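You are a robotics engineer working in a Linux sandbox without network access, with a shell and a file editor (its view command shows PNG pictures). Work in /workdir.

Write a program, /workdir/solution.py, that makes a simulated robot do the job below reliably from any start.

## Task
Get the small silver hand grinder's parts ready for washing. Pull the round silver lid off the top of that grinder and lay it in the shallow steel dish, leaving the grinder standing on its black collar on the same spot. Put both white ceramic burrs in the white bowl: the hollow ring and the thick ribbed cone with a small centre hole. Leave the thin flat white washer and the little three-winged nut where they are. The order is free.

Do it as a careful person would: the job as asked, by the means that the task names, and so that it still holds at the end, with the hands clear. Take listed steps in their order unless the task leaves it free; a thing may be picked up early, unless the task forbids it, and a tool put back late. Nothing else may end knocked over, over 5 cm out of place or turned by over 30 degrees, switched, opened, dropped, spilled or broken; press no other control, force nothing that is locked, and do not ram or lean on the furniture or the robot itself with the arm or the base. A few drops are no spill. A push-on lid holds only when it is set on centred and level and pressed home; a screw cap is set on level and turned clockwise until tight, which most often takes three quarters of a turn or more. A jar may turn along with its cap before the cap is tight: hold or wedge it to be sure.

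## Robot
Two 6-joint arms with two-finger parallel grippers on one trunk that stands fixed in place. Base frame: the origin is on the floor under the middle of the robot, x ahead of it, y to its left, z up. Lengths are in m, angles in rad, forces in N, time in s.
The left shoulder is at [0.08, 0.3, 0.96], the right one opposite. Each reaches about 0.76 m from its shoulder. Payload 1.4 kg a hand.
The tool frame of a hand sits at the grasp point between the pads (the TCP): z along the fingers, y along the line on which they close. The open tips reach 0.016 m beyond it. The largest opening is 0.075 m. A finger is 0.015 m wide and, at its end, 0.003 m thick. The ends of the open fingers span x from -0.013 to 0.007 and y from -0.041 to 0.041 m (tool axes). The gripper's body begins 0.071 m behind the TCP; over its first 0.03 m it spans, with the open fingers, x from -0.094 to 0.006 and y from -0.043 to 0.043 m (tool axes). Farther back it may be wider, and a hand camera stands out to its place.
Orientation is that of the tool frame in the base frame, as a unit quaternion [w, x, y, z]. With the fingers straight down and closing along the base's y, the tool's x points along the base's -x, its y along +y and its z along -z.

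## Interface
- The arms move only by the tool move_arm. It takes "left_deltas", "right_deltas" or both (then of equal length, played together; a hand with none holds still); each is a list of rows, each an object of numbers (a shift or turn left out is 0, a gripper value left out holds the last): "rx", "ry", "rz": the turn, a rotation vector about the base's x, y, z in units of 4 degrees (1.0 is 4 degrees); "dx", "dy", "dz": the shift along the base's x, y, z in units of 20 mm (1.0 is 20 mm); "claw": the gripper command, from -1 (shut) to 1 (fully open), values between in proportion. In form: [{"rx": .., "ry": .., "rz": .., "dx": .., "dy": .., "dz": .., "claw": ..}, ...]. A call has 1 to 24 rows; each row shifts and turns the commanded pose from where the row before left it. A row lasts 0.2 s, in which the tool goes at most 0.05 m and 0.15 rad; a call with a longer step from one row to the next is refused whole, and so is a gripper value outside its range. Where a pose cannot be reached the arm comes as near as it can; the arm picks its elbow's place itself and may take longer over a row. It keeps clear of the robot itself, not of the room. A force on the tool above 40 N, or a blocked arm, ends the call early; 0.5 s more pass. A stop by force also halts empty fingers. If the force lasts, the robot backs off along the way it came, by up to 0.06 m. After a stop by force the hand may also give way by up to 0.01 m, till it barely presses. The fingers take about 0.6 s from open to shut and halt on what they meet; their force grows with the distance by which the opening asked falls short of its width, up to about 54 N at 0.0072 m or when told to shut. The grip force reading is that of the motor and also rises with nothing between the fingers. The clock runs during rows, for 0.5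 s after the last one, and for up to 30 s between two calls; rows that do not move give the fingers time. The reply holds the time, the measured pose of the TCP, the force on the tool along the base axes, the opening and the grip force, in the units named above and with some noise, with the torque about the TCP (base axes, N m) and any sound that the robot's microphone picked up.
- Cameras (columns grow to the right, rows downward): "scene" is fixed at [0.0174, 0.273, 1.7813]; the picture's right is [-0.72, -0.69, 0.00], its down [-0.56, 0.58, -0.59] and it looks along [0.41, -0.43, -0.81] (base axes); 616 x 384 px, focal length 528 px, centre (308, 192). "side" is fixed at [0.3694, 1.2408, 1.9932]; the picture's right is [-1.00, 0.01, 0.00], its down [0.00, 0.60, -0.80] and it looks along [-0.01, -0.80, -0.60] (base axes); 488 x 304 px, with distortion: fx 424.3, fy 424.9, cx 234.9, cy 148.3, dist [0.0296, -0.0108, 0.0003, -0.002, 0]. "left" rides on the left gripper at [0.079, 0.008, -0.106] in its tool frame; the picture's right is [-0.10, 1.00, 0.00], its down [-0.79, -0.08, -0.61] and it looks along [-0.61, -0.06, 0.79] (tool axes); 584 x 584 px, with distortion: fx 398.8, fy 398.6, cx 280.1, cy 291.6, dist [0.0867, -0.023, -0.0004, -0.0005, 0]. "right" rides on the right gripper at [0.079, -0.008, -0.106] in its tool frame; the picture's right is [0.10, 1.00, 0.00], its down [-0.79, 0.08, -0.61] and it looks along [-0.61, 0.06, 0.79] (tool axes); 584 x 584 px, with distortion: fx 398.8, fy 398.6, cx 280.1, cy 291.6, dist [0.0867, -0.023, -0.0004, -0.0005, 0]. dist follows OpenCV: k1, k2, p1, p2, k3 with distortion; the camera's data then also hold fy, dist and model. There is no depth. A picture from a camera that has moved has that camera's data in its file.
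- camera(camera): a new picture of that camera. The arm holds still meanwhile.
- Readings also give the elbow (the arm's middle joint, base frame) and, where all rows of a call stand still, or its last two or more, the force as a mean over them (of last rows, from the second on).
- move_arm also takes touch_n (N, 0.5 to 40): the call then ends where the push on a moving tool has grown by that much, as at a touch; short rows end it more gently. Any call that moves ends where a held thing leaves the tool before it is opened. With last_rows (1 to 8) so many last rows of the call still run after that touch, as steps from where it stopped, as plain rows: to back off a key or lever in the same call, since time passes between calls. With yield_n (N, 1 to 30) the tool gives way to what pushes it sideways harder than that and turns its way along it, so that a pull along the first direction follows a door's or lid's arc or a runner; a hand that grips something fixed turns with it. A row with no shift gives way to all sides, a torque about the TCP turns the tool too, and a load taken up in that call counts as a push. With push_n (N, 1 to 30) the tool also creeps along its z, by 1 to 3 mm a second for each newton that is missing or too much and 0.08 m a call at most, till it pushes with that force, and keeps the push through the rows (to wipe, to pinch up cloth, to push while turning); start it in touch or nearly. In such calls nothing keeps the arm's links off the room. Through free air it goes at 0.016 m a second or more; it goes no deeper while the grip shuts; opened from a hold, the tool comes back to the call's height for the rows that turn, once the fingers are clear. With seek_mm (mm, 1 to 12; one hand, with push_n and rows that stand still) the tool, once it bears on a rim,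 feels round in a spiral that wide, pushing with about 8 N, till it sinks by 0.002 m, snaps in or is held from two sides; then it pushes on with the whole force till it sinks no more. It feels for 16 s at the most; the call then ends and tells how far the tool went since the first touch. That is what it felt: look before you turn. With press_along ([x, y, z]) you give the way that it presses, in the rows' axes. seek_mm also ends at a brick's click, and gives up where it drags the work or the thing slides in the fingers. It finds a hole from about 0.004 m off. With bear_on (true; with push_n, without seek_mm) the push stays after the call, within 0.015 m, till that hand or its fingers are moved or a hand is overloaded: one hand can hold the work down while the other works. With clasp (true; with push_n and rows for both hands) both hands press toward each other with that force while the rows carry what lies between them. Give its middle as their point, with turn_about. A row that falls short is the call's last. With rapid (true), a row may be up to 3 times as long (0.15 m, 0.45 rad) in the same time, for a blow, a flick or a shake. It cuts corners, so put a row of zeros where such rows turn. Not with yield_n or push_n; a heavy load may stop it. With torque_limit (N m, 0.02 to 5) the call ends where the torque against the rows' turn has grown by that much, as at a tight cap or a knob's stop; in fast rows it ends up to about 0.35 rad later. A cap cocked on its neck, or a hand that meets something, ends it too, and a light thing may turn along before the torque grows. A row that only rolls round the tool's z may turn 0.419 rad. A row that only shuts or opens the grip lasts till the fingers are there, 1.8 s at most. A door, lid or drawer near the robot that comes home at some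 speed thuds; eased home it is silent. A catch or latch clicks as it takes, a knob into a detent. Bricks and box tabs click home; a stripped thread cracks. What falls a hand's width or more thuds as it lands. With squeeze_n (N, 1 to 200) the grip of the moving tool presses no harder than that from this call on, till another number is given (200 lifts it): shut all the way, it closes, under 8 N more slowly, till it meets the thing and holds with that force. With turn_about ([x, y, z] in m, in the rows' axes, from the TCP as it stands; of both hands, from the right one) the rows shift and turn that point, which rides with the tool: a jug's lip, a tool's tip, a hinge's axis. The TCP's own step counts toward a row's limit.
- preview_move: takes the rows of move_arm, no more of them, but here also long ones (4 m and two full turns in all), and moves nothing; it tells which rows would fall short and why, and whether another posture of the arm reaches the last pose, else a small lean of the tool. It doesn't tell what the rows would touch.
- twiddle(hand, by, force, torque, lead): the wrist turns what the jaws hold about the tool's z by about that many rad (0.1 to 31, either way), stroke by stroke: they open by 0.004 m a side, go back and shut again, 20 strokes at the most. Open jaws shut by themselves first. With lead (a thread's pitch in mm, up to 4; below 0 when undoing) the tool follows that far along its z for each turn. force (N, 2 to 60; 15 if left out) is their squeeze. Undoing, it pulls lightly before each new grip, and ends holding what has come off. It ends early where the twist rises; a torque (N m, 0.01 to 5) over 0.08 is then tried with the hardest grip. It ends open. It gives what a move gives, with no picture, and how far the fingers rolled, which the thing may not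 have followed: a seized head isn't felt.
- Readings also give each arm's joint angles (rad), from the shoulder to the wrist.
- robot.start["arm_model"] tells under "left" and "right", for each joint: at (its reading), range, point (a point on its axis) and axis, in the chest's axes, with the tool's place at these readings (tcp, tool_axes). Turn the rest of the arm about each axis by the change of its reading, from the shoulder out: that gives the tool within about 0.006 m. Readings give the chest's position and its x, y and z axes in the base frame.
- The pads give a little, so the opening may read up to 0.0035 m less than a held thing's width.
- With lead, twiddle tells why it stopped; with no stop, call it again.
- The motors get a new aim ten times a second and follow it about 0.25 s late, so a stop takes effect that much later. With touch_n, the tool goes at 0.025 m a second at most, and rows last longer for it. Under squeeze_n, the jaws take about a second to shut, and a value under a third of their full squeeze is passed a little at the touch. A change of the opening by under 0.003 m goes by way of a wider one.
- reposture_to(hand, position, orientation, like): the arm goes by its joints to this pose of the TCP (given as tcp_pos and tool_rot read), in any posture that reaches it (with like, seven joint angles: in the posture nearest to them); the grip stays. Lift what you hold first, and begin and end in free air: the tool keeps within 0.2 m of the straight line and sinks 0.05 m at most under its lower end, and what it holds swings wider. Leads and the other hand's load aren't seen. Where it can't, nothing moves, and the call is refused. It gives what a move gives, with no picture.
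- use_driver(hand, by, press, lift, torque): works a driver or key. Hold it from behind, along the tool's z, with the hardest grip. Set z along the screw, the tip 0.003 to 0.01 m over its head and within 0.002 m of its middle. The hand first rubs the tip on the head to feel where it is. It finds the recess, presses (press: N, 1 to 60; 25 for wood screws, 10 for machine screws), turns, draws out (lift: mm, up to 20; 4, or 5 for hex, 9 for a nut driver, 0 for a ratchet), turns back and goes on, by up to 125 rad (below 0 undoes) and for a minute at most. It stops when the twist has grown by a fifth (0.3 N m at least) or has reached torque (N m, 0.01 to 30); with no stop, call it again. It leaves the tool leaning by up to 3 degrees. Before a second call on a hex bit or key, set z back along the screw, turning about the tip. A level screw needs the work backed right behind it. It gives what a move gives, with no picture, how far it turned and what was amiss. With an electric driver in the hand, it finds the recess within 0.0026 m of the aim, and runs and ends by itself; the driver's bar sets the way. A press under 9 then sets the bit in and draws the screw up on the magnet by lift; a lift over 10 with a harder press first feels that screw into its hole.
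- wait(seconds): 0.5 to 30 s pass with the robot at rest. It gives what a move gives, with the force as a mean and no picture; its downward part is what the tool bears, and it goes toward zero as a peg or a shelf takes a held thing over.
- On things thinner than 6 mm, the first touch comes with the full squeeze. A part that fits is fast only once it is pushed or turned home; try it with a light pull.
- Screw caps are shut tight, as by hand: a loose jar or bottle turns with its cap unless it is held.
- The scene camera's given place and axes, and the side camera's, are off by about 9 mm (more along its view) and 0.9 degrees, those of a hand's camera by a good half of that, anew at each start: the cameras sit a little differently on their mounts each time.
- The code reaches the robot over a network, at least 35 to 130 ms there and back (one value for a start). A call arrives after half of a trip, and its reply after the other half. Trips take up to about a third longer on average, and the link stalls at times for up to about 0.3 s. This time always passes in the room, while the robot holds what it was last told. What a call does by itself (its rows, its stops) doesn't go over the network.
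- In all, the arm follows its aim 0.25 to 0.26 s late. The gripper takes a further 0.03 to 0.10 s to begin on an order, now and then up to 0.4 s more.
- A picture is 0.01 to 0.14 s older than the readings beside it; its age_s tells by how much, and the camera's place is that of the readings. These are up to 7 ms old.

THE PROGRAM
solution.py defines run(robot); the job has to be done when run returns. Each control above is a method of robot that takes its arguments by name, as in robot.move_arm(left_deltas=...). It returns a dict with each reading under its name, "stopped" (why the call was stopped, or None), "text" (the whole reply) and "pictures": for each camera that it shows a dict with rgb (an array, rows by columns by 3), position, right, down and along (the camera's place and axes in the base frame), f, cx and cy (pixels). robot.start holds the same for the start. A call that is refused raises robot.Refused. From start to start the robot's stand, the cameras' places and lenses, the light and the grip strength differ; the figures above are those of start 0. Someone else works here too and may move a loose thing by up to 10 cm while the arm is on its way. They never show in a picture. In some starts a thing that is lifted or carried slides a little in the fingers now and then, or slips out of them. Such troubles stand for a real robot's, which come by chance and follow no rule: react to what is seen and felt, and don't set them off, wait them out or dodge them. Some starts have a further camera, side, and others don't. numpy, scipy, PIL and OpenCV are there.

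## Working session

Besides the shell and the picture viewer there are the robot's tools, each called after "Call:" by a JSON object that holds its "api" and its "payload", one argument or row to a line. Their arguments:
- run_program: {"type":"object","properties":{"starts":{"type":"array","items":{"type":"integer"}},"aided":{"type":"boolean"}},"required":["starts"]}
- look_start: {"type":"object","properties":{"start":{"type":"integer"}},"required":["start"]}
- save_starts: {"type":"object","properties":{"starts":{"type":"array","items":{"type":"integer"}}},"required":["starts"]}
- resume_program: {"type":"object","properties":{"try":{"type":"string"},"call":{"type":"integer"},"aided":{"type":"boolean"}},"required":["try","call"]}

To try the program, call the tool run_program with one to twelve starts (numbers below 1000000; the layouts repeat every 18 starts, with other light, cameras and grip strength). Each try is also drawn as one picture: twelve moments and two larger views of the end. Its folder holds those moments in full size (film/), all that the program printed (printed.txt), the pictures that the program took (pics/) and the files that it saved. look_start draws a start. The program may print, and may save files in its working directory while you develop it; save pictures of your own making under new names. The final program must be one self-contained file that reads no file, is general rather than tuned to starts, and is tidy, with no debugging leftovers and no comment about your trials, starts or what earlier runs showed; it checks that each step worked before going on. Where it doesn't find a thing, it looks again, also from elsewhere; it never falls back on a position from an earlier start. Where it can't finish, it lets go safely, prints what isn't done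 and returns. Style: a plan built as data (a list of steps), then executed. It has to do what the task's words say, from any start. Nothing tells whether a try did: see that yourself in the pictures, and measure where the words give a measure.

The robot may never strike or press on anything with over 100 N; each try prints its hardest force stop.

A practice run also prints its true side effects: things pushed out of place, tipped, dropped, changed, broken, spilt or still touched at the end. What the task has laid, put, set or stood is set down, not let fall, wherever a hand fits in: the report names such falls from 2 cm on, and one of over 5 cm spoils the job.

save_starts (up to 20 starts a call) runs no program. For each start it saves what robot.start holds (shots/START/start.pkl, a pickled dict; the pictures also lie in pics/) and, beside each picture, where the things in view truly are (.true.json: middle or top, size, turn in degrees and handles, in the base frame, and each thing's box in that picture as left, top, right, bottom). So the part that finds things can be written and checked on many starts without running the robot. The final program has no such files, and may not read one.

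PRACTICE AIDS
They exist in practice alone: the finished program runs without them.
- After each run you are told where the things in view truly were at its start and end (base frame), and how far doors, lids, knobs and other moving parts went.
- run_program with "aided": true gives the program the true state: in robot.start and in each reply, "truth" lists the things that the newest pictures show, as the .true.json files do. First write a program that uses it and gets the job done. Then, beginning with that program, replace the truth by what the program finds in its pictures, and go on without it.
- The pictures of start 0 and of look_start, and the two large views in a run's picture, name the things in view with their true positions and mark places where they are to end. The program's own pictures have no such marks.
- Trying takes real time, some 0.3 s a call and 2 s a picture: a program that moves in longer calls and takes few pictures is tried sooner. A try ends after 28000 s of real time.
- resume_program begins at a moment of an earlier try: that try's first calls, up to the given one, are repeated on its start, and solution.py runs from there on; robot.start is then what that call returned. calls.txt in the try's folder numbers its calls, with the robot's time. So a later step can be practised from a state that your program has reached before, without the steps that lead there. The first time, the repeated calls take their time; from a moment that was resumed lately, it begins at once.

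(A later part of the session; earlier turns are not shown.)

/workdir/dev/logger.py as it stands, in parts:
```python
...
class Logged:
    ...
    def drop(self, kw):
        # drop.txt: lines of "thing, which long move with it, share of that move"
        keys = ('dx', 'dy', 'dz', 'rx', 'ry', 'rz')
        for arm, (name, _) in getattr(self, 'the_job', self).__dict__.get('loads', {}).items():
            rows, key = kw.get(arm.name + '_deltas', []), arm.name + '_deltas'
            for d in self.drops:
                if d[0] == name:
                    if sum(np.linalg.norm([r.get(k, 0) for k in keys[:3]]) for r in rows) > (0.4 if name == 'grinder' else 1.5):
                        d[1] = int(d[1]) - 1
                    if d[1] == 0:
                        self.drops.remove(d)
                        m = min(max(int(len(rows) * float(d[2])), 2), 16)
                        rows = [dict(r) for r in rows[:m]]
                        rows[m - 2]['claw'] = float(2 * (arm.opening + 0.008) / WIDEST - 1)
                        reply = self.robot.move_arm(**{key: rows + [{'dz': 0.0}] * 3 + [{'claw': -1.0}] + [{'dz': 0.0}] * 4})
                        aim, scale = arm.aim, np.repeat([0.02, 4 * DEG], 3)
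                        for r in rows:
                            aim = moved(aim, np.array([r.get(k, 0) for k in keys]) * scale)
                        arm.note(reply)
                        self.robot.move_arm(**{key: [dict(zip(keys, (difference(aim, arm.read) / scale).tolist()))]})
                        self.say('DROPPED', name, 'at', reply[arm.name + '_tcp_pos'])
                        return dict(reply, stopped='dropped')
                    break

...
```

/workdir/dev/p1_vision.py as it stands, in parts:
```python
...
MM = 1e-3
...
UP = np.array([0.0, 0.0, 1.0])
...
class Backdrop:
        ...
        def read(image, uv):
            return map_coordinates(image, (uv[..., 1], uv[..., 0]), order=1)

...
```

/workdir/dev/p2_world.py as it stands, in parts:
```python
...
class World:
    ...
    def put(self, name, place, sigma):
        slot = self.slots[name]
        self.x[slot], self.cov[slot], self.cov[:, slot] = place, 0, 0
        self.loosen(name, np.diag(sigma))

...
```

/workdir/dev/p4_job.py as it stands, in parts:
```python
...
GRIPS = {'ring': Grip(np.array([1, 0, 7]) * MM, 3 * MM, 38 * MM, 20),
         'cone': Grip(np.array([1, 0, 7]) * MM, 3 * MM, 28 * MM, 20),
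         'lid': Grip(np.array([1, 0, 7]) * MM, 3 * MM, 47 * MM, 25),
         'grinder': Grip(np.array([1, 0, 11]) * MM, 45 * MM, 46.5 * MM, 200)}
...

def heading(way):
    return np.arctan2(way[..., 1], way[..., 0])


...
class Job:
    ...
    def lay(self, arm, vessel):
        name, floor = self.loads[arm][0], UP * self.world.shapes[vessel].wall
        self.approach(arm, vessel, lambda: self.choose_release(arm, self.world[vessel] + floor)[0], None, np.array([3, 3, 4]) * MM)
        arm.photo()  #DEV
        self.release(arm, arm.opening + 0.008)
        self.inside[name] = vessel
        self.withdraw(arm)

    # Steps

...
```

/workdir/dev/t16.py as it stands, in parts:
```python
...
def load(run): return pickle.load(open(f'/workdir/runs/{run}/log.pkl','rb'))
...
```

```bash
cd /workdir/dev; cat p2_world.py p3_arm.py
```

```text
from p1_vision import *  #DEV


# One finger in the tool frame, with y counted outward from its pad: the corners of its hull and the edges that show.
FINGER = np.array([(7, 0, 16), (-7, 0, 12), (-45, 0, -32), (-60, 0, -64), (7, 0, -64),
                   (7, 3, 16), (7, 8, -14), (7, 22, -47), (7, 26, -64)]) * MM
FINGER_EDGES = (((5.2, 0.6, 15.4), (-7, -0.1, 10.8), 4), ((-7, -0.1, 10.8), (-41.4, 1.9, -27.2), 14),
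                ((6.9, 2.5, 16), (7.2, 7.6, -14), 8), ((7.2, 7.6, -14), (7.3, 21.3, -46.7), 10))
WIDEST = 0.075
GRIPPER = np.array([(x, y, z) for x in (-94, 7) for y in (-45, 45) for z in (-66, -90)]) * MM


def both_fingers(points, opening):
    return [(points + [0, opening / 2, 0]) * [1, side, 1] for side in (1, -1)]


class Eye:
    """A hand's camera and how it sits on that hand."""

    def __init__(self, name, picture, place, axes):
        self.name, view = name, View(picture)
        self.told = self.mount = axes.T @ (view.place - place), axes.T @ view.axes

    def reading(self, view):
        axes = view.axes @ self.told[1].T
        return view.place - axes @ self.told[0], axes

    def pose(self, view, error):
        """Where the camera truly is, given the error (a shift and a turn) of the hand's reading."""
        place, axes = self.reading(view)
        axes = turn(error[3:]) @ axes
        return place + error[:3] + axes @ self.mount[0], axes @ self.mount[1]

    def from_tool(self, points):
        return (points - self.mount[0]) @ self.mount[1]

    def calibrate(self, views, openings):
        """Finds the true mount from the outline of the fingers. Gives the share of that outline that fits."""
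        ends = [(np.array(a) * MM, np.array(b) * MM, np.linspace(0.15, 0.85, n)) for a, b, n in FINGER_EDGES]
        samples = [np.vstack([a + np.outer(u + lead, b - a) for a, b, u in ends]) for lead in (0, 0.1)]
        models = [[np.vstack(both_fingers(s, opening)) for s in samples] for opening in openings]

        def seen(points, x):
            return (points - self.told[0] - x[..., None, :3]) @ self.told[1] @ Rotation.from_rotvec(x[..., 3:]).as_matrix()

        def edges(x):
            return [(seen(a, x), seen(b, x) - seen(a, x)) for a, b in models]

        def misses(x):
            return np.concatenate([((view.pixels(seen(points, x)) - uv) * normals).sum(-1) for view, (points, _), (uv, normals, _)
                                   in zip(views, models, snapped)], -1)

        steps = np.arange(-15, 16, 1.5) * MM
        grid = np.stack(np.meshgrid(steps, steps, steps, 0, 0, 0), -1).reshape(-1, 6)
        x = grid[sum(view.rough_edges(*edge, 2)[0].mean(1) for view, edge in zip(views, edges(grid))).argmax()]
        for reach in (8, 6, 4, 3, 2, 2):
            snapped = [view.snap(*edge, reach) for view, edge in zip(views, edges(x))]
            clear = np.concatenate([snap[2] for snap in snapped])
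            x = robust_fit(lambda x: misses(x) * clear / (0.2 * reach), x, 0, np.repeat([0.005, 0.008], 3), 2)[0]
        self.mount = self.told[0] + x[:3], self.told[1] @ turn(x[3:])
        return np.mean((clear > 0.3) & (np.abs(misses(x)) < 1))


class World:
    """A Kalman filter over the errors of the cameras' readings and the places of the things (of their feet)."""

    def __init__(self, eyes):
        sizes = [(eye.name, 6) for eye in eyes] + [(name, 3) for name in SHAPES]
        ends = np.cumsum([size for _, size in sizes])
        self.slots = {name: np.arange(end - size, end) for (name, size), end in zip(sizes, ends)}
        self.x, self.cov = np.zeros(ends[-1]), np.zeros((ends[-1],) * 2)
        self.shapes, self.known, self.fallen = dict(SHAPES), set(), set()
        for eye in eyes:
            self.loosen(eye.name, np.diag(np.repeat([0.008, 3 * DEG], 3)))
        for name in SHAPES:
            self.forget(name)

    def __getitem__(self, name):
        return self.x[self.slots[name]]

    def loosen(self, name, ways):
        self.cov[np.ix_(*[self.slots[name]] * 2)] += ways.T @ ways

    def put(self, name, place, sigma):
        slot = self.slots[name]
        self.x[slot], self.cov[slot], self.cov[:, slot] = place, 0, 0
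        self.loosen(name, np.diag(sigma))

    def forget(self, name):
        self.known.discard(name)
        self.fallen.discard(name)
        self.put(name, (*TABLE_MIDDLE, TABLE), (0.3, 0.3, MM))

    def wood(self, eye, view):
        """Spots that a picture shows to be on the table. Its front is wood too, so they are taken under its top."""
        x, y = np.meshgrid(*[np.arange(mid - far - 0.1, mid + far, 0.005) for mid, far in zip(TABLE_MIDDLE, TABLE_REACH)])
        place, axes = eye.pose(view, self[eye.name])
        at = view.index(view.pixels((np.stack([x, y, 0 * x + TABLE - 0.045], -1) - place) @ axes))
        patches = cv2.morphologyEx(view.wood[at] * view.free[at], cv2.MORPH_OPEN, np.ones((5, 5)))
        parts, stats = cv2.connectedComponentsWithStats(patches)[1:3]
        return np.stack([x, y], -1)[(parts > 0) & (stats[parts, cv2.CC_STAT_AREA] > 300)]

    def gate(self, eye, view, name, stray):
        """A test of whether feet (camera axes) are places that the thing may have, if it strayed that far."""
        slot = np.r_[self.slots[eye.name], self.slots[name]]
        place, axes = eye.pose(view, self[eye.name])
        pivot, cov = eye.reading(view)[0], self.cov[np.ix_(slot, slot)]

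        def allowed(feet):
            feet = place + feet @ axes.T
            keep = ((np.abs(feet[:, 2] - self[name][2]) < 0.09) & (np.hypot(*feet.T[:2]) < RANGE)
                    & (np.abs(feet[:, :2] - TABLE_MIDDLE) < TABLE_REACH).all(1))
            slopes = np.zeros((keep.sum(), 3, 9))
            slopes[..., :3], slopes[..., 6:] = np.eye(3), -np.eye(3)
            slopes[..., 3:6] = cross((feet[keep] - pivot)[:, None], np.eye(3)).transpose(0, 2, 1) * -1
            sigma = np.sqrt(((slopes @ cov) * slopes).sum(-1))
            slack = 2.5 * sigma + 0.045 * np.linalg.norm(feet[keep] - place, axis=1, keepdims=True) + [stray, stray, 0]
            keep[keep] = (np.abs(feet[keep] - self[name]) < slack).all(1)
            return keep
        return allowed

    def merge(self, eye, name, sighting, stray, doubt=1):
        """The state with a sighting taken in, and how surprising that is (chi squared)."""
        slot = np.r_[self.slots[eye.name], self.slots[name]]
        cov = self.cov.copy()
        cov[slot[6:8], slot[6:8]] += (stray / 2) ** 2

        def miss(z):
            place, axes = eye.pose(sighting.view, z[:6])
            return sighting.miss((z[6:] - place) @ axes, axes[2])

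        x = self.x
        for _ in range(3):
            slopes = np.zeros((5, len(x)))
            slopes[:, slot] = np.array([miss(x[slot] + step) - miss(x[slot]) for step in 1e-6 * np.eye(9)]).T / 1e-6
            gap = slopes @ (x - self.x) - miss(x[slot])
            weight = np.linalg.inv(slopes @ cov @ slopes.T + doubt * sighting.cov)
            gain = cov @ slopes.T @ weight
            x = self.x + gain @ gap
        cov = cov - gain @ slopes @ cov
        return x, (cov + cov.T) / 2, gap @ weight @ gap

    def candidates(self, eye, view, name, wanted):
        """Fits that may be a thing, each with how far it would have strayed. A known thing is looked for where it was;
        one that is wanted, or that should be in plain sight, also farther off."""
        def within(stray, count):
            shapes = [shape] + (POSTURES.get(name, []) if name in self.fallen else [])
            return [fit for each in shapes for fit in search(view, each, up, self.gate(eye, view, name, stray), count)]

        if name in self.fallen and not wanted:
            return []
        place, axes = eye.pose(view, self[eye.name])
        shape, up, fits, in_sight = self.shapes[name], axes[2], [], 0
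        if name in self.known:
            foot = (self[name] - place) @ axes
            in_sight = view.free[view.index(view.pixels(shape.solid(foot, up)))].mean()
            fits = ([Sighting(view, shape, foot, up)] if in_sight > 0.2 else []) + within(0, 3)
        options = list(product(fits, (0, STRAY)))
        if max([fit.score() for fit in fits], default=0) < (0.65 if wanted else 0.45 if in_sight > 0.5 else 0):
            options += [(fit, STRAY) for fit in within(STRAY, 5)]
        return options

    def study(self, views, wanted=(), skip=()):
        """Takes in the views of some eyes, the clearest sighting first. Gives a sighting for each thing that was seen."""
        options = [(eye, name, fit, stray) for eye, view in views.items() for name in self.shapes if name not in skip
                   for fit, stray in self.candidates(eye, view, name, name in wanted)]
        seen = {}
        while options:
            states, _, surprises = zip(*[self.merge(*option) for option in options])
            merits = [fit.score() - 0.012 * surprise - (0.12 + 0.5 * max(0.7 - fit.score(), 0) if stray else 0)
                      - 10 * max(np.hypot(*state[self.slots[name][:2]]) - RANGE, 0)
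                      for (_, name, fit, stray), state, surprise in zip(options, states, surprises)]
            best = int(np.argmax(merits))
            if merits[best] < 0.3:
                break
            eye, name, fit, stray = options[best]
            fit.note = (fit.score(), surprises[best], stray)  #DEV
            doubt = max((0.7 / fit.score()) ** 2, 1) * max(surprises[best] / 3, 1)
            self.x, self.cov, _ = self.merge(eye, name, fit, STRAY if name == 'washer' else stray, doubt)
            self.known.add(name)
            seen[name] = fit
            fit.view.hide(fit.shape.solid(fit.foot, fit.axis))
            options = [(*option[:3], 0) if option[1] == name else option for option in options if option[:2] != (eye, name)]
        return seen
from p2_world import *  #DEV


# Poses are 4 x 4 matrices, and most functions take a stack of them as well.
def pose_of(place, axes):
    pose = np.zeros(np.broadcast_shapes(np.shape(place)[:-1], np.shape(axes)[:-2]) + (4, 4))
    pose[..., :3, :3], pose[..., :3, 3], pose[..., 3, 3] = axes, place, 1
    return pose


def placed(points, pose):
    return points @ np.swapaxes(pose[..., :3, :3], -1, -2) + pose[..., None, :3, 3]


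def shifted(pose, shift):
    return pose_of(pose[..., :3, 3] + shift, pose[..., :3, :3])


def backed(pose, distance):
    return shifted(pose, -distance * pose[..., :3, 2])


def leaning(yaw, pitch):
    """Tool axes with the pads closing level and the fingers leaning forward from straight down by pitch."""
    return turn(np.multiply.outer(yaw, UP)) @ turn(np.multiply.outer(pitch, [0, -1, 0])) @ np.diag([-1.0, 1, -1])


def difference(first, second):
    """The shift and the turn that lead from one pose to another."""
    return np.concatenate([second[..., :3, 3] - first[..., :3, 3],
                           angle(second[..., :3, :3] @ np.swapaxes(first[..., :3, :3], -1, -2))], -1)


def moved(pose, change):
    return pose_of(pose[..., :3, 3] + change[..., :3], turn(change[..., 3:]) @ pose[..., :3, :3])


def track(poses, stride):
    """Poses along the straight lines through the given ones, no more than a stride apart."""
    stack = [poses[0][None]]
    for first, second in zip(poses, poses[1:]):
        change = difference(first, second)
        count = int(max(np.linalg.norm(change[:3]), 0.25 * np.linalg.norm(change[3:])) / stride) + 1
        stack.append(moved(first, np.outer(np.arange(1, count + 1) / count, change)))
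    return np.concatenate(stack)


class Trouble(Exception):
    """A step did not work."""


class NoWay(Trouble):
    """No move was found for it."""


class Linkage:
    """The kinematics of one arm."""

    def __init__(self, model, chest, chest_axes):
        self.used = [low < high for low, high in model['range']]
        self.rest, self.range = np.array(model['at'])[self.used], np.array(model['range'])[self.used]
        self.points = chest + np.array(model['point'])[self.used] @ chest_axes
        self.ways = unit(np.array(model['axis'])[self.used] @ chest_axes)
        self.tool = pose_of(chest + np.array(model['tcp']) @ chest_axes, turn(angle((np.array(model['tool_axes']) @ chest_axes).T)))

    def limits(self, elbow, margin):
        low, high = (self.range + [margin, -margin]).T
        return np.r_[low[:2], elbow, low[3:]], high

    def forward(self, joints):
        """The tool's poses, and how they change with each joint."""
        frame, points, ways = np.eye(4), [], []
        for point, way, change in zip(self.points, self.ways, (joints - self.rest).T):
            axes = turn(np.multiply.outer(change, way))
            frame = frame @ pose_of(point - axes @ point, axes)
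            points.append(frame[..., :3, :3] @ point + frame[..., :3, 3])
            ways.append(frame[..., :3, :3] @ way)
        frame, ways = frame @ self.tool, np.array(ways)
        return frame, np.moveaxis(np.concatenate([cross(ways, frame[..., :3, 3] - points), ways], -1), 0, -1)

    def inverse(self, poses, joints):
        """Joint angles for a stack of poses, and by how much they miss."""
        weight, joints = np.repeat([1, 0.2], 3), np.tile(joints, (len(poses), 1))
        for _ in range(12):
            here, slopes = self.forward(joints)
            miss, slopes = difference(here, poses) * weight, np.swapaxes(slopes, 1, 2) * weight
            step = np.linalg.solve(slopes @ np.swapaxes(slopes, 1, 2) + 5e-5 * np.eye(6), slopes @ miss[..., None])[..., 0]
            step /= np.maximum(np.abs(step).max(1, keepdims=True) / 0.5, 1)
            joints = np.clip(joints + step, *self.limits(0.3, -0.2))
        return joints, np.linalg.norm(miss, axis=1)


class Arm:
    """One arm. Its poses are true ones: the readings corrected by what the cameras have shown."""

    FRICTION = np.array([3, 10, 10, 6, 3, 3]) * 1e-3    # how far a moving joint trails its aim
    SLANT = np.array([0, 0.6, 1.2, 0.9, np.pi / 2, 0])  # a working posture, to start the search for others from

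    def __init__(self, robot, name, hear):
        self.robot, self.name, self.hear, start = robot, name, hear, robot.start
        self.links = Linkage(start['arm_model'][name], np.array(start['chest position']), np.array(start['chest axes']))
        self.note(start)
        self.aim, self.error, self.trend = self.read, np.zeros(6), np.zeros(6)
        self.eye = Eye(name, start['pictures'][name], self.read[:3, 3], self.read[:3, :3])

    def note(self, reply):
        w, x, y, z = reply[self.name + '_tool_rot']
        self.read = pose_of(reply[self.name + '_tcp_pos'], Rotation.from_quat([x, y, z, w]).as_matrix())
        self.joints = np.array(reply[self.name + '_joint angles'])[self.links.used]
        self.opening, self.reply = reply[self.name + '_gripper_width'], reply
        self.force = np.array(reply[self.name + '_wrist_force'])  #DEV

    @property
    def pose(self):
        return moved(self.read, self.error)

    @property
    def lead(self):
        """How far the aim lies beyond the hand, which is how hard the soft joints pull."""
        return difference(self.read, self.aim)

    @property
    def drag(self):
        """The part of the lead that the joints' friction takes up."""
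        return self.links.forward(self.joints)[1] @ (self.trend * self.FRICTION)

    def outward(self, places):
        return unit((places - self.links.points[0]) * [1, 1, 0])

    def slack(self, poses):
        """Roughly how far the hand could still go from each pose before a joint ends or the elbow is too straight."""
        joints, miss = self.links.inverse(moved(poses, -self.error), self.SLANT)
        low, high = self.links.limits(0.45, 0)
        return 0.07 * np.minimum(joints - low, high - joints).min(1) - miss

    def photo(self):
        picture = self.robot.camera(camera=self.name)['pictures'][self.name]
        self.read = pose_of(*self.eye.reading(View(picture)))
        return picture

    def wait(self, seconds):
        self.hear(self.robot.wait(seconds=seconds))

    def send(self, rows, change, **options):
        """Plays rows that change the aim by so much. A stop puts the aim at the hand, and the end of its reach holds it back."""
        lead, reply = self.lead, self.robot.move_arm(**{self.name + '_deltas': rows}, **options)
        if 'reach' in reply['text']: print('  REACH', [l for l in reply['text'].split('\n') if 'reach' in l])  #DEV
        self.note(reply)
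        self.aim = moved(self.read, lead) if 'out of reach' in reply['text'] else moved(self.aim, change)
        if reply['stopped']:
            self.aim, self.trend = self.read, np.zeros(6)
        self.hear(reply)
        if reply['stopped']:
            raise Trouble(f'the {self.name} arm was stopped ({reply["stopped"]})')

    def move(self, *poses, stride=0.03):
        """Goes through poses in straight lines. Each joint is aimed past its goal by what holds it back."""
        way = track([self.read] + [moved(pose, -self.error) for pose in poses], stride)
        joints = self.links.inverse(way, self.joints)[0]
        slopes, trends = self.links.forward(joints)[1], [self.trend]
        for change in np.diff(joints, axis=0):
            trends.append(np.clip(trends[-1] + change / (0.3 * self.FRICTION), -1, 1))
        leads = (slopes @ (np.array(trends) * self.FRICTION)[..., None])[..., 0]
        aims = track([self.aim, *moved(way, self.lead + leads - leads[0])[1:]], 0.035)
        self.trend = trends[-1]
        self.steer(aims)
        self.last = difference(poses[-1], self.pose) * np.repeat([1e3, 1 / DEG], 3)  #DEV
        LOG.moved(self)  #DEV

    def nudge(self, change):
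        """Shifts the aim alone, whether the hand follows or not."""
        self.trend = np.clip(self.trend + np.linalg.solve(self.links.forward(self.joints)[1], change) / self.FRICTION, -1, 1)
        self.steer(track([self.aim, moved(self.aim, change)], 0.004))

    def steer(self, aims):
        aims = np.concatenate([aims, aims[-1:]])
        steps = difference(aims[:-1], aims[1:]) / np.repeat([0.02, 4 * DEG], 3)
        rows = [dict(zip(('dx', 'dy', 'dz', 'rx', 'ry', 'rz'), step)) for step in steps.tolist()]
        for first in range(0, len(rows), 24):
            self.send(rows[first:first + 24], difference(aims[first], aims[:first + 25][-1]))

    def claw(self, opening, **options):
        self.send([{'claw': float(np.clip(2 * opening / WIDEST - 1, -1, 1))}], np.zeros(6), **options)
```

```bash
cd /workdir/dev; cat p1_vision.py; cat sum.sh build.py
```

```text
from collections import namedtuple
from itertools import combinations, product

import cv2
import numpy as np
from scipy.ndimage import map_coordinates
from scipy.sparse import coo_matrix
from scipy.sparse.csgraph import dijkstra
from scipy.spatial import ConvexHull, cKDTree
from scipy.spatial.transform import Rotation

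MM = 1e-3
DEG = np.pi / 180
UP = np.array([0.0, 0.0, 1.0])
TABLE = 0.90            # nominal height; every picture measures the hand's own height above it
TABLE_MIDDLE, TABLE_REACH = np.array([0.56, 0.0]), np.array([0.28, 0.45])    # the part of the table that is searched
RANGE = 0.78            # beyond this distance from the robot nothing is searched for
STRAY = 0.12            # how far a thing may have been moved unseen


def unit(vectors):
    return vectors / (np.linalg.norm(vectors, axis=-1, keepdims=True) + 1e-12)


def cross(a, b):
    return np.stack([a[..., i] * b[..., j] - a[..., j] * b[..., i] for i, j in ((1, 2), (2, 0), (0, 1))], -1)


def turn(vectors):
    return Rotation.from_rotvec(np.array(vectors, float)).as_matrix()


def angle(matrices):
    return Rotation.from_matrix(matrices).as_rotvec()


def grid(*ranges):
    return [axis.ravel() for axis in np.meshgrid(*ranges)]


def robust_fit(residuals, x, mean, sigma, rounds):
    """Gauss-Newton with Cauchy weights and a Gaussian prior; residuals() takes a batch of parameter rows.
    Gives the fit and the information that the data hold about it."""
    for _ in range(rounds):
        batch = residuals(x + 1e-6 * np.eye(len(x) + 1, len(x), -1))
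        r, slopes = batch[0], (batch[1:] - batch[0]) / 1e-6
        weighted = slopes / (1 + r * r)
        info = weighted @ slopes.T
        x = x - np.linalg.solve(info + np.diag(sigma ** -2.0), weighted @ r + (x - mean) / sigma ** 2)
    return x, info


class Shape:
    """A round thing. All is given as (radius, height) in mm: its side profile, the circles that show from above,
    those that show on its side, a spot that is pale and a spot that is clearly darker than that one.
    One that lies on its side has a tilt, and its middle is so high."""

    def __init__(self, profile, tops, bands, pale, dark=None, rough=0.0, wall=0, flanks=None, white=False, tilt=0, middle=None):
        self.profile, self.wall, self.white, self.tilt = np.array(profile) * MM, wall * MM, white, tilt * DEG
        section, line = np.ones((200, 200), np.uint8), np.rint([(0, 0), *profile]).astype(np.int32)
        if wall:
            for inset in range(wall + 1):
                cv2.polylines(section, [np.minimum(line + [-inset, inset], line.max(0))], False, 0)
        else:
            cv2.fillPoly(section, [np.r_[line, line[-1:] * [0, 1]]], 0)
        self.field = cv2.distanceTransform(section, cv2.DIST_L2, 5) * MM
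        self.radius, self.height = self.profile.max(0)
        self.middle = middle * MM if tilt else self.height / 2
        self.spots = np.array([pale, dark] if dark else [pale]) * MM
        r, z = self.profile.T

        def slope(height):
            return (np.interp(height + MM, z, r) - np.interp(height - MM, z, r)) / (2 * MM)

        parts = []
        for radius, height in np.reshape(tops, (-1, 2)) * MM:
            on_wall = radius > np.interp(height, z, r) - 1.5 * MM
            ways = np.linspace(0, 2 * np.pi, 28 if radius > 0.008 else 8, endpoint=False)
            parts.append([(radius, height, 0, way, 0, 1, on_wall, 0) for way in ways])
        for radius, height in np.reshape(bands, (-1, 2)) * MM:
            parts.append([(radius, height, slope(height), way, 0, 0, 1, rough * MM) for way in np.linspace(-1.15, 1.15, 10)])
        heights = np.linspace(0.25, 0.85, int(np.clip(5 * self.height / self.radius, 4, 14))) * self.height
        for side, flank in product((-1, 1), [np.linspace(*span, 8) * MM for span in flanks] if flanks is not None else [heights]):
            parts.append([(np.interp(h, z, r), h, slope(h), 0, side, 0, 1, rough * MM) for h in flank])
        self.samples = np.vstack(parts).astype(np.float32).T
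        self.part = np.repeat(np.eye(len(parts), dtype=np.float32), [len(part) for part in parts], 0)

    def distance(self, points):
        """From the thing, for points counted from its foot."""
        rows, columns = (np.clip(v / MM + 0.5, 0, 199).astype(np.intp) for v in (points[..., 2], np.hypot(points[..., 0], points[..., 1])))
        return self.field[rows, columns]

    @staticmethod
    def frame(foot, axis):
        """The camera's height over the foot, its distance from the axis, and the level ways to and across it."""
        rise = -(foot * axis).sum(-1, keepdims=True)
        level = -foot - rise * axis
        away = np.linalg.norm(level, axis=-1, keepdims=True) + 1e-6
        return rise, away, level / away, cross(axis, level / away)

    def outline(self, foot, axis):
        """Edge points, their tangents and whether they show, for things at foot (camera axes)."""
        r, z, slope, way, side, on_top, on_wall, _ = self.samples
        rise, away, ahead, across = self.frame(foot, axis)
        ahead, across, axis = ahead[..., None, :], across[..., None, :], axis[..., None, :]
        limit = (r + slope * (rise - z)) / away
        cos = np.where(side != 0, np.clip(limit, -1, 1), np.cos(way))
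        sin = np.where(side != 0, side * np.sqrt(1 - cos * cos), np.sin(way))
        radial = cos[..., None] * ahead + sin[..., None] * across
        points = foot[..., None, :] + r[:, None] * radial + z[:, None] * axis
        tangents = np.where(side[:, None] != 0, axis + slope[:, None] * radial,
                            cos[..., None] * across - sin[..., None] * ahead)
        from_above = (on_top > 0) & (rise - z > np.where(on_wall > 0, 0, 0.2) * away)
        shows = np.where(side != 0, np.abs(limit) < 0.95, from_above | ((on_wall > 0) & (cos > limit + 0.05)))
        return points, tangents, shows

    def solid(self, foot, axis):
        """Points all over the thing's side."""
        ahead, across = self.frame(foot, axis)[2:]
        ways = np.linspace(0, 2 * np.pi, 24, endpoint=False)[:, None]
        return np.vstack([foot + r * (np.cos(ways) * ahead + np.sin(ways) * across) + z * axis for r, z in self.profile])

    def merit(self, hits, shows, in_sight):
        """Geometric mean over the outline's parts, so that every part has to be there."""
        count = shows @ self.part
        hidden = 0.25 * (shows & ~in_sight)
        found = (hits * (shows & in_sight) + 0.35 * hidden) @ self.part / (((shows & in_sight) + hidden) @ self.part + 1e-6)
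        weight = np.sqrt(count)
        return np.exp((weight * np.log(found + 0.2)).sum(-1) / (weight.sum(-1) + 1e-6)) - 0.2

    def rough_merit(self, view, feet, axis, slack):
        points, tangents, shows = self.outline(feet.astype(np.float32), axis.astype(np.float32))
        edge, free = view.rough_edges(points, tangents, slack)
        return self.merit(edge, shows, free)


SHAPES = {
    'bowl': Shape([(22, 0), (30, 7), (36, 14.6), (39.5, 21.6), (43.3, 35.7), (46, 49.7), (48.1, 58.3)],
                  [(48.1, 58.1)], [], (0, 57), wall=3, white=True),
    'grinder': Shape([(17, 0), (23.3, 20), (23.3, 106.3)], [(23.2, 106), (5.4, 105.8)],
                     [(23.3, 23), (23.3, 98.7)], (14, 106.3), (21, 15), 0.3),
    'dish': Shape([(37, 0), (50, 22.4)], [(50, 22.3)], [(38.5, 3)], (0, 20), rough=0.7, wall=1, flanks=[]),
    'cup': Shape([(23.3, 0), (23.3, 52)], [(22.6, 52)], [(23.2, 0.4)], (0, 52), rough=0.2, flanks=[]),
    'ring': Shape([(19, 0), (19, 14.5)], [(19, 14.4), (14.6, 14.6)], [(18.9, -0.3)], (16.8, 14.5), (0, 14.5), white=True),
    'cone': Shape([(8, 0), (10.5, 7.5), (14, 14.5), (14, 16)], [(14.1, 15.5), (3, 14.9)], [], (8, 15.5), (10, 7), 1.0, white=True),
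    'washer': Shape([(11.5, 0), (11.5, 3)], [(11.5, 2.7), (3.1, 2.8)], [(11.3, 0)], (8, 3), white=True),
    'lid': Shape([(20, 0), (20, 5.6), (23.5, 5.7), (23.5, 13.4)], [(23.2, 13), (5.4, 12.8)], [(23.5, 5.7)], (14, 13.4)),
}
FLIPPED_CONE = [(14, 0), (14, 1), (10.5, 8), (7.5, 16)], [(3, 16)], [(14, 0)], (11, 7)
POSTURES = {    # how else a thing may look after a fall
    'cone': [Shape(*FLIPPED_CONE, rough=1, white=True), Shape(*FLIPPED_CONE, rough=1, white=True, tilt=110, middle=10.5),
             Shape([(7.5, 0), (10.5, 7.5), (14, 15), (14, 16)], [(14.1, 15.5)], [(7, 0)], (5, 12), rough=1, white=True, tilt=70, middle=10.5)],
    'lid': [Shape([(23.5, 0), (23.5, 7.7), (20, 7.8), (20, 13.4)], [(23.3, 7.7), (20, 13.4)], [(23.5, 0)], (22, 7.7), flanks=[])],
}
# What tells a thing in a vessel: the radii (mm) of an evenly pale circle and of darker ones, and for what share of the way round.
Mark = namedtuple('Mark', 'pale dark share contrast')
MARKS = {'ring': Mark(16.8, (12.5, 21), 0.3, 0.08), 'cone': Mark(5.7, (0, 1), 1, 0.3), 'lid': Mark(10, (0, 2), 1, 0.4)}
HELD_GRINDER = Shape([(20, 0), (21.7, 6), (21.7, 22.4), (23.3, 22.5), (23.3, 98.3)], [],
                     [(21.7, 7), (23.3, 23), (23.3, 85.6), (23.3, 87.9), (23.3, 98.3)], (23, 35), (21, 15), flanks=[(10, 20), (26, 42)])
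NECK = Shape([(23.3, 0), (23.3, 106.3)], [], [(23.3, 85.6), (23.3, 87.9), (23.3, 98.5), (23.4, 106)], (23.3, 102),
             flanks=[(62, 84), (88, 105)])
LID_EDGE = Shape([(23.5, 0), (23.5, 106.3)], [], [(23.5, 106.3)], (0, 0), flanks=[])
OPEN_GRINDER = Shape([(17, 0), (23.3, 20), (23.3, 98.5)], [(22.5, 98.5)], [(23.3, 23), (23.3, 86.8)], (23, 70), (12, 98.5), 0.5)


class View:
    """One picture: its lens, its edges and the part that the fingers hide."""

    def __init__(self, picture):
        self.rgb = picture['rgb']
        self.focal = np.array([picture['f'], picture.get('fy', picture['f'])], np.float32)
        self.centre = np.array([picture['cx'], picture['cy']], np.float32) - 0.5
        self.dist = [float(k) for k in picture.get('dist', (0, 0, 0, 0, 0))]
        self.place = np.array(picture['position'], float)
        self.axes = Rotation.from_matrix(np.c_[picture['right'], picture['down'], picture['along']]).as_matrix()
        image = cv2.GaussianBlur(self.rgb.astype(np.float32), (0, 0), 0.8)
        self.light = image.mean(2)
        warmth = image[..., 0] - image[..., 2]
        self.hue = warmth / (self.light + 10)
        self.wood = self.hue > 0.3
        self.dim = 0.5 * np.median(self.light[self.wood]) if self.wood.any() else 0
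        self.pale = ((warmth < 0.5 * self.light + 5) & (self.light > 30)).astype(np.uint8)
        level = (cv2.GaussianBlur(self.light, (0, 0), 5) + 25)[..., None]
        gx, gy = (cv2.Sobel(np.dstack([self.light, warmth]), -1, *d, scale=1 / 8) / level for d in ((1, 0), (0, 1)))
        self.tensor = np.stack([(gx * gx).sum(2), (gx * gy).sum(2), (gy * gy).sum(2)])
        self.free = np.pad(np.ones(np.subtract(self.light.shape, 6), np.uint8), 3)
        self.spreads = {}

    def pixels(self, points):
        k1, k2, p1, p2 = self.dist[:4]
        depth = np.maximum(points[..., 2], 0.005)
        x, y = points[..., 0] / depth, points[..., 1] / depth
        r2 = np.minimum(x * x + y * y, 2)
        gain = 1 + k1 * r2 + k2 * r2 * r2 + 2 * (p1 * y + p2 * x)
        return np.stack([x * gain + p2 * r2, y * gain + p1 * r2], -1) * self.focal + self.centre

    def index(self, uv):
        rows, columns = self.free.shape
        return (np.clip(uv[..., 1] + 0.5, 0, rows - 1).astype(np.intp),
                np.clip(uv[..., 0] + 0.5, 0, columns - 1).astype(np.intp))

    def hide(self, points, margin=3):
        hull = cv2.convexHull(np.clip(self.pixels(points), -9999, 9999).astype(np.int32))
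        cv2.fillConvexPoly(self.free, hull, 0)
        cv2.polylines(self.free, [hull], True, 0, 2 * margin)

    @staticmethod
    def contrast(tensor, nx, ny):
        """How much stronger the picture changes along a normal than across it."""
        along = tensor[0] * nx * nx + 2 * tensor[1] * nx * ny + tensor[2] * ny * ny
        return np.sqrt(np.maximum(along, 0)) - np.sqrt(np.maximum(tensor[0] + tensor[2] - along, 0))

    def rough_edges(self, points, tangents, slack):
        """Edge strength, 0 to 1, within slack pixels of each model edge, and whether that place is in sight."""
        if 0 not in self.spreads:
            self.spreads[0] = [(np.clip(self.contrast(self.tensor, float(np.cos(a)), float(np.sin(a))) / 0.04, 0, 1)
                                * 255).astype(np.uint8) for a in np.arange(8) * np.pi / 8]
        if -slack not in self.spreads:
            disc = cv2.getStructuringElement(cv2.MORPH_ELLIPSE, (2 * slack + 1,) * 2)
            self.spreads[-slack] = np.stack([cv2.blur(cv2.dilate(m, disc), (slack | 1,) * 2) for m in self.spreads[0]])
        normals = cross(points, tangents)
        way = np.rint(np.arctan2(normals[..., 1], normals[..., 0]) * (8 / np.pi)).astype(np.intp) % 8
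        at = self.index(self.pixels(points))
        return self.spreads[-slack][(way, *at)] / np.float32(255), self.free[at] > 0

    def snap(self, points, tangents, reach):
        """The nearest clear edge along each model edge's normal: its pixel, the normal and its clearness."""
        uv, normals = self.pixels(points), unit(cross(points, tangents)[:, :2])
        steps = np.arange(-np.max(reach), np.max(reach) + 0.01, 0.5)
        line = uv[:, None] + steps[:, None] * normals[:, None]
        tensor = [map_coordinates(t, (line[..., 1], line[..., 0]), order=1) for t in self.tensor]
        edge = self.contrast(tensor, normals[:, :1], normals[:, 1:])
        peak = (edge[:, 1:-1] >= edge[:, :-2]) & (edge[:, 1:-1] > edge[:, 2:])
        merit = peak * np.minimum(edge[:, 1:-1], 0.12) * np.exp(-(steps[1:-1] / np.reshape(reach, (-1, 1))) ** 2)
        best, each = merit.argmax(1) + 1, np.arange(len(uv))
        before, top, after = (edge[each, best + k] for k in (-1, 0, 1))
        found = merit.max(1) > 0.004
        offset = found * (steps[best] + 0.25 * (before - after) / np.minimum(before - 2 * top + after, -1e-9))
        return uv + offset[:, None] * normals, normals, found * np.clip(top / 0.03, 0, 1)


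def shows_mark(view, middle, axis, mark):
    """Whether a mark is to be seen near the middle of a plane."""
    centres, ways = np.mgrid[-28:29, -28:29].reshape(2, -1).T, np.linspace(0, 2 * np.pi, 48, endpoint=False)
    circles = np.multiply.outer([mark.pale, *mark.dark], np.c_[np.cos(ways), np.sin(ways)])
    spots = (centres[np.hypot(*centres.T) < 28, None] + circles[:, None]) * MM
    at = view.index(view.pixels(middle + spots @ np.linalg.svd(axis[None])[2][1:]))
    pale, *dark = np.where(view.free[at], np.log(view.light[at] + 10), np.nan)
    contrast = np.nan_to_num(pale - np.max(dark, 0) - 2 * np.abs(pale - np.roll(pale, 3, 1)))
    print('   mark', round(float(np.quantile(contrast, 1 - mark.share, axis=1).max()), 2))  #DEV
    return np.quantile(contrast, 1 - mark.share, axis=1).max() > mark.contrast


class Sighting:
    """A shape fitted to a view: where its foot is and how its axis points, in the camera's axes."""

    def __init__(self, view, shape, foot, up):
        self.view, self.shape, self.up = view, shape, up
        self.tilts = np.linalg.svd(up[None])[2][1:]
        x = np.r_[foot + up * shape.height / 2, 0, 0]
        mean, sigma = x.copy(), np.repeat([0.03, (12 if shape.tilt else 4) * DEG], [3, 2])
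        scale = view.focal[0] / np.linalg.norm(x[:3])
        self.size, rough = scale * shape.radius, scale * shape.samples[-1]

        def misses(x):
            return ((view.pixels(shape.outline(*self.pose(x))[0]) - uv) * normals).sum(-1)

        for reach in 2 + self.size * np.array([0.16, 0.08, 0.03, 0.01]):
            points, tangents, self.shows = shape.outline(*self.pose(x))
            self.at = view.index(view.pixels(points))
            uv, normals, clear = view.snap(points, tangents, reach + rough)
            weight = self.in_sight() * clear / (0.3 * reach + rough)
            x, info = robust_fit(lambda x: misses(x) * weight, x, mean, sigma, 2)
        self.x, (self.foot, self.axis) = x, self.pose(x)
        distance = np.linalg.norm(x[:3])
        sight = np.r_[x[:3], 0, 0] * ((0.06 if shape.tilt else 0.008) + 0.4 / self.size)
        self.cov = (3 * np.linalg.inv(info + np.diag((4 * sigma) ** -2.0)) + np.outer(sight, sight)
                    + np.diag(np.array([0.003 * distance] * 3 + [DEG] * 2) ** 2))
        self.hits = clear * np.exp(-(misses(x) / (0.8 + 0.012 * self.size + 1.5 * rough)) ** 2)
        spots = self.foot + shape.spots @ [shape.frame(self.foot, self.axis)[2], self.axis]
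        self.spots = view.index(view.pixels(spots))

    def match(self, model):
        """Refines the fit by laying the shading across each edge on that of a like sighting.
        What one fit gets wrong, the other then gets wrong alike."""
        def shading(fit, half):
            points, tangents, _ = fit.shape.outline(fit.foot, fit.axis)
            uv, normals = fit.view.pixels(points), unit(cross(points, tangents)[:, :2])
            line = uv[:, None] + np.arange(-half, half + 0.01, 0.25)[:, None] * normals[:, None]
            return uv, normals, np.diff(map_coordinates(np.log(fit.view.light + 10), (line[..., 1], line[..., 0]), order=2))

        wanted = shading(model, 6)[2]
        for reach in (8, 2):
            uv, normals, seen = shading(self, 6 + reach)
            likeness = (unit(np.lib.stride_tricks.sliding_window_view(seen, wanted.shape[1], 1)) * unit(wanted)[:, None]).sum(-1)
            uv += (likeness.argmax(1)[:, None] * 0.25 - reach) * normals
            weight = np.clip(5 * likeness.max(1) - 3.5, 0, 1) * np.clip(np.abs(wanted).max(1) / 0.02, 0, 1) / (0.2 * reach)
            self.x = robust_fit(lambda x: ((self.view.pixels(self.shape.outline(*self.pose(x))[0]) - uv) * normals).sum(-1) * weight,
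                                self.x, self.x, np.repeat([0.005, 4 * DEG], [3, 2]), 4)[0]
            self.foot, self.axis = self.pose(self.x)
        self.agree = (np.mean(weight > 1), )  #DEV
        return self

    def pose(self, x):
        axis = unit(self.up + x[..., 3:] @ self.tilts)
        return x[..., :3] - axis * self.shape.height / 2, axis

    def miss(self, foot, axis):
        tilts = self.x[3:] if self.shape.tilt else self.tilts @ axis / (self.up @ axis)
        return np.r_[foot + axis * self.shape.middle, tilts] - self.x

    def in_sight(self):
        return self.shows & (self.view.free[self.at] > 0)

    def standout(self):
        """The share of the outline that has something paler inside than outside."""
        view, middle = self.view, self.view.pixels(self.x[:3])
        rim = view.pixels(self.shape.solid(self.foot, self.axis)) - middle
        rim = rim[ConvexHull(rim).vertices]
        inner, outer = (view.index(middle + share * rim) for share in (0.8, 1.2))
        return ((view.hue[outer] - view.hue[inner] > 0.12) + 0.6 * (view.free[outer] == 0)).clip(0, 1).mean()

    def score(self):
        """0 to 1: how well the edges and the shading that are still in sight bear the fit out."""
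        view, in_sight = self.view, self.in_sight()
        free, light = view.free[self.spots], view.light[self.spots]
        unshaded = len(light) > 1 and free.all() and light[1] > 0.8 * light[0]
        dull = self.shape.white and free[0] and light[0] < view.dim
        share = min(in_sight.sum() / (0.55 * self.shows.sum() + 1), 1) * (self.standout() if self.shape.tilt else 1)
        return share * self.shape.merit(self.hits, self.shows, in_sight) * (0.6 if unshaded or dull else 1)


def search(view, shape, up, allowed, count):
    """The best fits of a shape among the places (feet, camera axes) that allowed() accepts."""
    size, level = max(shape.radius, shape.height / 3.5), np.linalg.svd(up[None])[2][1]
    axes = turn(np.outer(np.arange(12 if shape.tilt else 1) * 30 * DEG, up)) @ turn(level * shape.tilt) @ up
    maybe = np.pad(view.pale | (1 - view.free), 60, constant_values=1)
    found = [np.zeros((0, 7))]
    for distance in np.geomspace(0.08, 1.0, 34):
        stride = max(int(view.focal[0] * size / distance / 5 + 0.5), 2)
        slack = int(2 ** np.clip(np.rint(np.log2(0.6 * stride)), 0, 4))
        spots = np.argwhere(cv2.dilate(maybe, np.ones((stride,) * 2))[::stride, ::stride])[:, ::-1] * stride - 60
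        spots = distance * unit(np.c_[(spots - view.centre) / view.focal, np.ones(len(spots))])
        for axis in axes:
            feet = spots - shape.spots[0, 0] * shape.frame(spots, axis)[2] - shape.spots[0, 1] * axis
            feet = feet[(feet @ axis < 0) & allowed(feet + axis * shape.height / 2 - up * shape.middle)]
            for part in np.array_split(feet, len(feet) // 1000 + 1) if len(feet) else ():
                found.append(np.c_[shape.rough_merit(view, part, axis, slack), part, np.tile(axis, (len(part), 1))])
    found = np.vstack(found)
    scores, feet, axes = found[:, 0], found[:, 1:4], found[:, 4:]
    ways, distances = unit(feet), np.linalg.norm(feet, axis=1)
    fits = []
    while len(fits) < count * (3 if shape.tilt else 1) and scores.max(initial=0) > 0.36:
        best = scores.argmax()
        fits.append(Sighting(view, shape, feet[best], axes[best]))
        scores[(np.linalg.norm(ways - ways[best], axis=1) * distances < 0.3 * size)
               & (np.abs(np.log(distances / distances[best])) < 0.12) & (axes @ axes[best] > 0.99)] = 0
    return sorted(fits, key=lambda fit: -fit.score())


def comb(view, shape, foot, axis, span):
    """The best fit of a shape with fine edges that lies no more than a span from a guess."""
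    steps = np.arange(-span, span + MM, 1.5 * MM)
    feet = foot + np.stack(grid(1.5 * steps[::2], steps, steps), 1) @ [*shape.frame(foot, axis)[2:], axis]
    scores = np.concatenate([shape.rough_merit(view, part, axis, 2) for part in np.array_split(feet, len(feet) // 1000 + 1)])
    fits = []
    for _ in range(8):
        best = feet[scores.argmax()]
        fits.append(Sighting(view, shape, best, axis))
        scores[np.linalg.norm(feet - best, axis=1) < 3.5 * MM] = 0
    return max(fits, key=Sighting.score)


class Backdrop:
    """The table and the room in a view, by which the camera's true move since then can be told."""

    def __init__(self, view, foot, up):
        self.view = view
        usable = cv2.erode(view.free, np.ones((21, 21)))
        rows, columns = 3 * np.argwhere(usable[::3, ::3]).T
        rays = np.c_[(np.c_[columns, rows] - view.centre) / view.focal, np.ones(len(rows))]
        nearness = rays @ up / (foot @ up)
        self.points = (rays / np.maximum(nearness, 0.5)[:, None])[view.wood[rows, columns] | (nearness < 0)]

    def locate(self, view, guess):
        """The camera's shift and turn, in the axes that it had."""
        def read(image, uv):
            return map_coordinates(image, (uv[..., 1], uv[..., 0]), order=1)

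        def misses(x):
            return (read(now, view.pixels((points - x[..., None, :3]) @ turn(x[..., 3:]))) - wanted) / 0.015

        x, uv = guess, self.view.pixels(self.points)
        for blur in (7, 4, 2, 1.2):
            then, now = (cv2.GaussianBlur(image, (0, 0), blur) - cv2.GaussianBlur(image, (0, 0), 3 * blur)
                         for image in (np.log(self.view.light + 10), np.log(view.light + 10)))
            grain = read(np.hypot(*np.gradient(then)), uv)
            points, wanted = self.points[grain > np.median(grain)], read(then, uv[grain > np.median(grain)])
            x = robust_fit(misses, x, guess, np.repeat([0.0005, 0.1 * DEG], 3), 5)[0]
        return x if np.all(np.abs(x - guess) < np.repeat([0.008, 2 * DEG], 3)) else guess
#!/bin/bash
# compact story of runs
cd /workdir/runs
for r in $1*; do echo; echo "== $r"; grep "STEP\|Trouble\|RELEASED\|DROPPED\|contains\|BLOCKED\|Not \|Error\|REACH${2:+\\|$2}" $r/trace.txt | sed 's/  */ /g; s/STEP //; s/the //g; s/ T[0-9]*$//; s/put \(.*\) burr in bowl/\U\1/; s/stopped in row//; s/; commanded.*//; s/REACH.*(row/REACH(/; s/(1 is at shoulder)//' | cut -c1-${3:-100} | tr '\n' '|'; done; echo
import sys,re
final='--final' in sys.argv
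parts=[a for a in sys.argv[1:] if not a.startswith('--')]
out=[]
for p in parts:
    for line in open('/workdir/dev/'+p+'.py').read().split('\n'):
        if re.match(r'from p\d_\w+ import',line): continue
        if final and line.rstrip().endswith('#DEV'): continue
        if not final and line=='    job = Job(robot)': line='    job = LOG.job()'
        out.append(line)
s=re.sub(r'\n{4,}','\n\n\n','\n'.join(out)).rstrip()+'\n'
open('/workdir/solution.py','w').write(s)
compile(s,'solution.py','exec')
print(len(s.split('\n')),'lines')
```

```bash
cd /workdir/dev; cp p4_job.py old31_p4.py; python3 - <<'E'
s=open('p4_job.py').read()
s=s.replace('''def heading(way):''','''def loosened(opening):
    """The opening at which a load is let go. It is too wide to catch a ring that lies under the load."""
    return max(opening, GRIPS['ring'].width) + 8 * MM


def heading(way):''')
assert s.count('arm.opening + 0.008')==3
s=s.replace('arm.opening + 0.008','loosened(arm.opening)')
old='''                self.inside[name] = vessel
                self.lost.discard(name)
                self.unsure |= set() if landed else {name}
'''
new='''                self.world.put(name, self.world[vessel] + UP * self.world.shapes[vessel].wall, (0.004, 0.004, 0.002))
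                self.world.known.add(name)
                self.inside[name] = vessel
                self.lost.discard(name)
                self.unsure |= set() if landed else {name}
'''
assert old in s
s=s.replace(old,new)
open('p4_job.py','w').write(s)
E
sed -n 274,292p p4_job.py; cat drop.txt resume.txt 2>/dev/null; python3 build.py p1_vision p2_world p3_arm p4_job logger; cat logger.py | head -80
```

```text
    def hand_cloud(self, arm, opening):
        return np.vstack(both_fingers(FINGER_CLOUD, opening) + [self.palms[arm]])

    def room(self, arm, poses, opening, ignore=()):
        """For each pose, the least distance from the hand and its load to the table, the things and the other hand."""
        world, other = self.world, self.arms[arm is self.left]
        points = self.hand_cloud(arm, opening)
        bonus = np.zeros(len(points))
        if arm in self.loads:
            load = self.load_cloud(arm)
            points, bonus = np.vstack([points, load]), np.r_[bonus, np.full(len(load), 4 * MM)]
        points = placed(points, poses)
        room = np.inf if 'table' in ignore else 0.7 * (placed(self.palms[arm], poses)[..., 2].min(1) - TABLE)
        held = {name: self.held_pose(each)[:3, 3] for each, (name, _) in self.loads.items()}
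        for name in world.known - set(ignore) - set(self.loads.get(arm, ())[:1]):
            foot = held.get(name, world[name])
            if name in self.inside:
                foot = world[self.inside[name]] + UP * world.shapes[self.inside[name]].wall
            room = np.minimum(room, (world.shapes[name].distance(points - foot) + bonus).min(1))
030_start39 138
1661 lines


import pickle, time, traceback, glob
np.set_printoptions(precision=4, suppress=True, linewidth=220)
TRUE_NAMES = {'ring burr': 'ring', 'cone burr': 'cone', 'cupping bowl': 'bowl', 'parts dish': 'dish', 'small coffee grinder': 'grinder',
              'catch cup': 'cup', 'click washer': 'washer', 'small grinder lid': 'lid'}


def _named():
    named = {k: v for k, v in globals().items() if isinstance(v, (type, Shape)) and not k.startswith('_')}
    named.update({'shape ' + k: v for k, v in SHAPES.items()})
    named['LOG'] = LOG
    return named


class _Saver(pickle.Pickler):
    def persistent_id(self, obj):
        return self.ids.get(id(obj))


class _Loader(pickle.Unpickler):
    def persistent_load(self, key):
        return _named()[key]


class Logged:
    def __init__(self, robot):
        self.robot, self.start, self.Refused, self.log = robot, robot.start, robot.Refused, [('start', {}, robot.start)]
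        self.notes, self.t0, self.file = [], time.process_time(), open('trace.txt', 'w')

    def __getattr__(self, name):
        def call(**kw):
            reply = (name == 'move_arm' and self.drop(kw)) or getattr(self.robot, name)(**kw)
            self.log.append((name, kw, reply))
            return reply
        return call

    def drop(self, kw):
        # drop.txt: lines of "thing, which long move with it, share of that move"
        keys = ('dx', 'dy', 'dz', 'rx', 'ry', 'rz')
        for arm, (name, _) in getattr(self, 'the_job', self).__dict__.get('loads', {}).items():
            rows, key = kw.get(arm.name + '_deltas', []), arm.name + '_deltas'
            for d in self.drops:
                if d[0] == name:
                    if sum(np.linalg.norm([r.get(k, 0) for k in keys[:3]]) for r in rows) > (0.4 if name == 'grinder' else 1.5):
                        d[1] = int(d[1]) - 1
                    if d[1] == 0:
                        self.drops.remove(d)
                        m = min(max(int(len(rows) * float(d[2])), 2), 16)
                        rows = [dict(r) for r in rows[:m]]
                        rows[m - 2]['claw'] = float(2 * (arm.opening + 0.008) / WIDEST - 1)
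                        reply = self.robot.move_arm(**{key: rows + [{'dz': 0.0}] * 3 + [{'claw': -1.0}] + [{'dz': 0.0}] * 4})
                        aim, scale = arm.aim, np.repeat([0.02, 4 * DEG], 3)
                        for r in rows:
                            aim = moved(aim, np.array([r.get(k, 0) for k in keys]) * scale)
                        arm.note(reply)
                        self.robot.move_arm(**{key: [dict(zip(keys, (difference(aim, arm.read) / scale).tolist()))]})
                        self.say('DROPPED', name, 'at', reply[arm.name + '_tcp_pos'])
                        return dict(reply, stopped='dropped')
                    break

    def truth(self):
        return {v: t for t in self.log[-1][2].get('truth', []) for k, v in TRUE_NAMES.items() if t['name'].endswith(k)}

    def true(self, name):
        t = self.truth().get(name)
        return t and (t['centre'], t['tilt'])

    def say(self, *a, **k):
        _print(f'{len(self.log) - 1:3d}', *a, file=self.file, flush=True)

    def skips(self, words):
        if self.skip_to == words:
            self.skip_to = None
        return self.skip_to

    def step(self, job, words):
        self.say('STEP', words, 'T%.0f' % max(r[2].get('time_s', 0) for r in self.log))
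        with open(f'snap_{len(self.log) - 1}.pkl', 'wb') as file:
            saver = _Saver(file)
```

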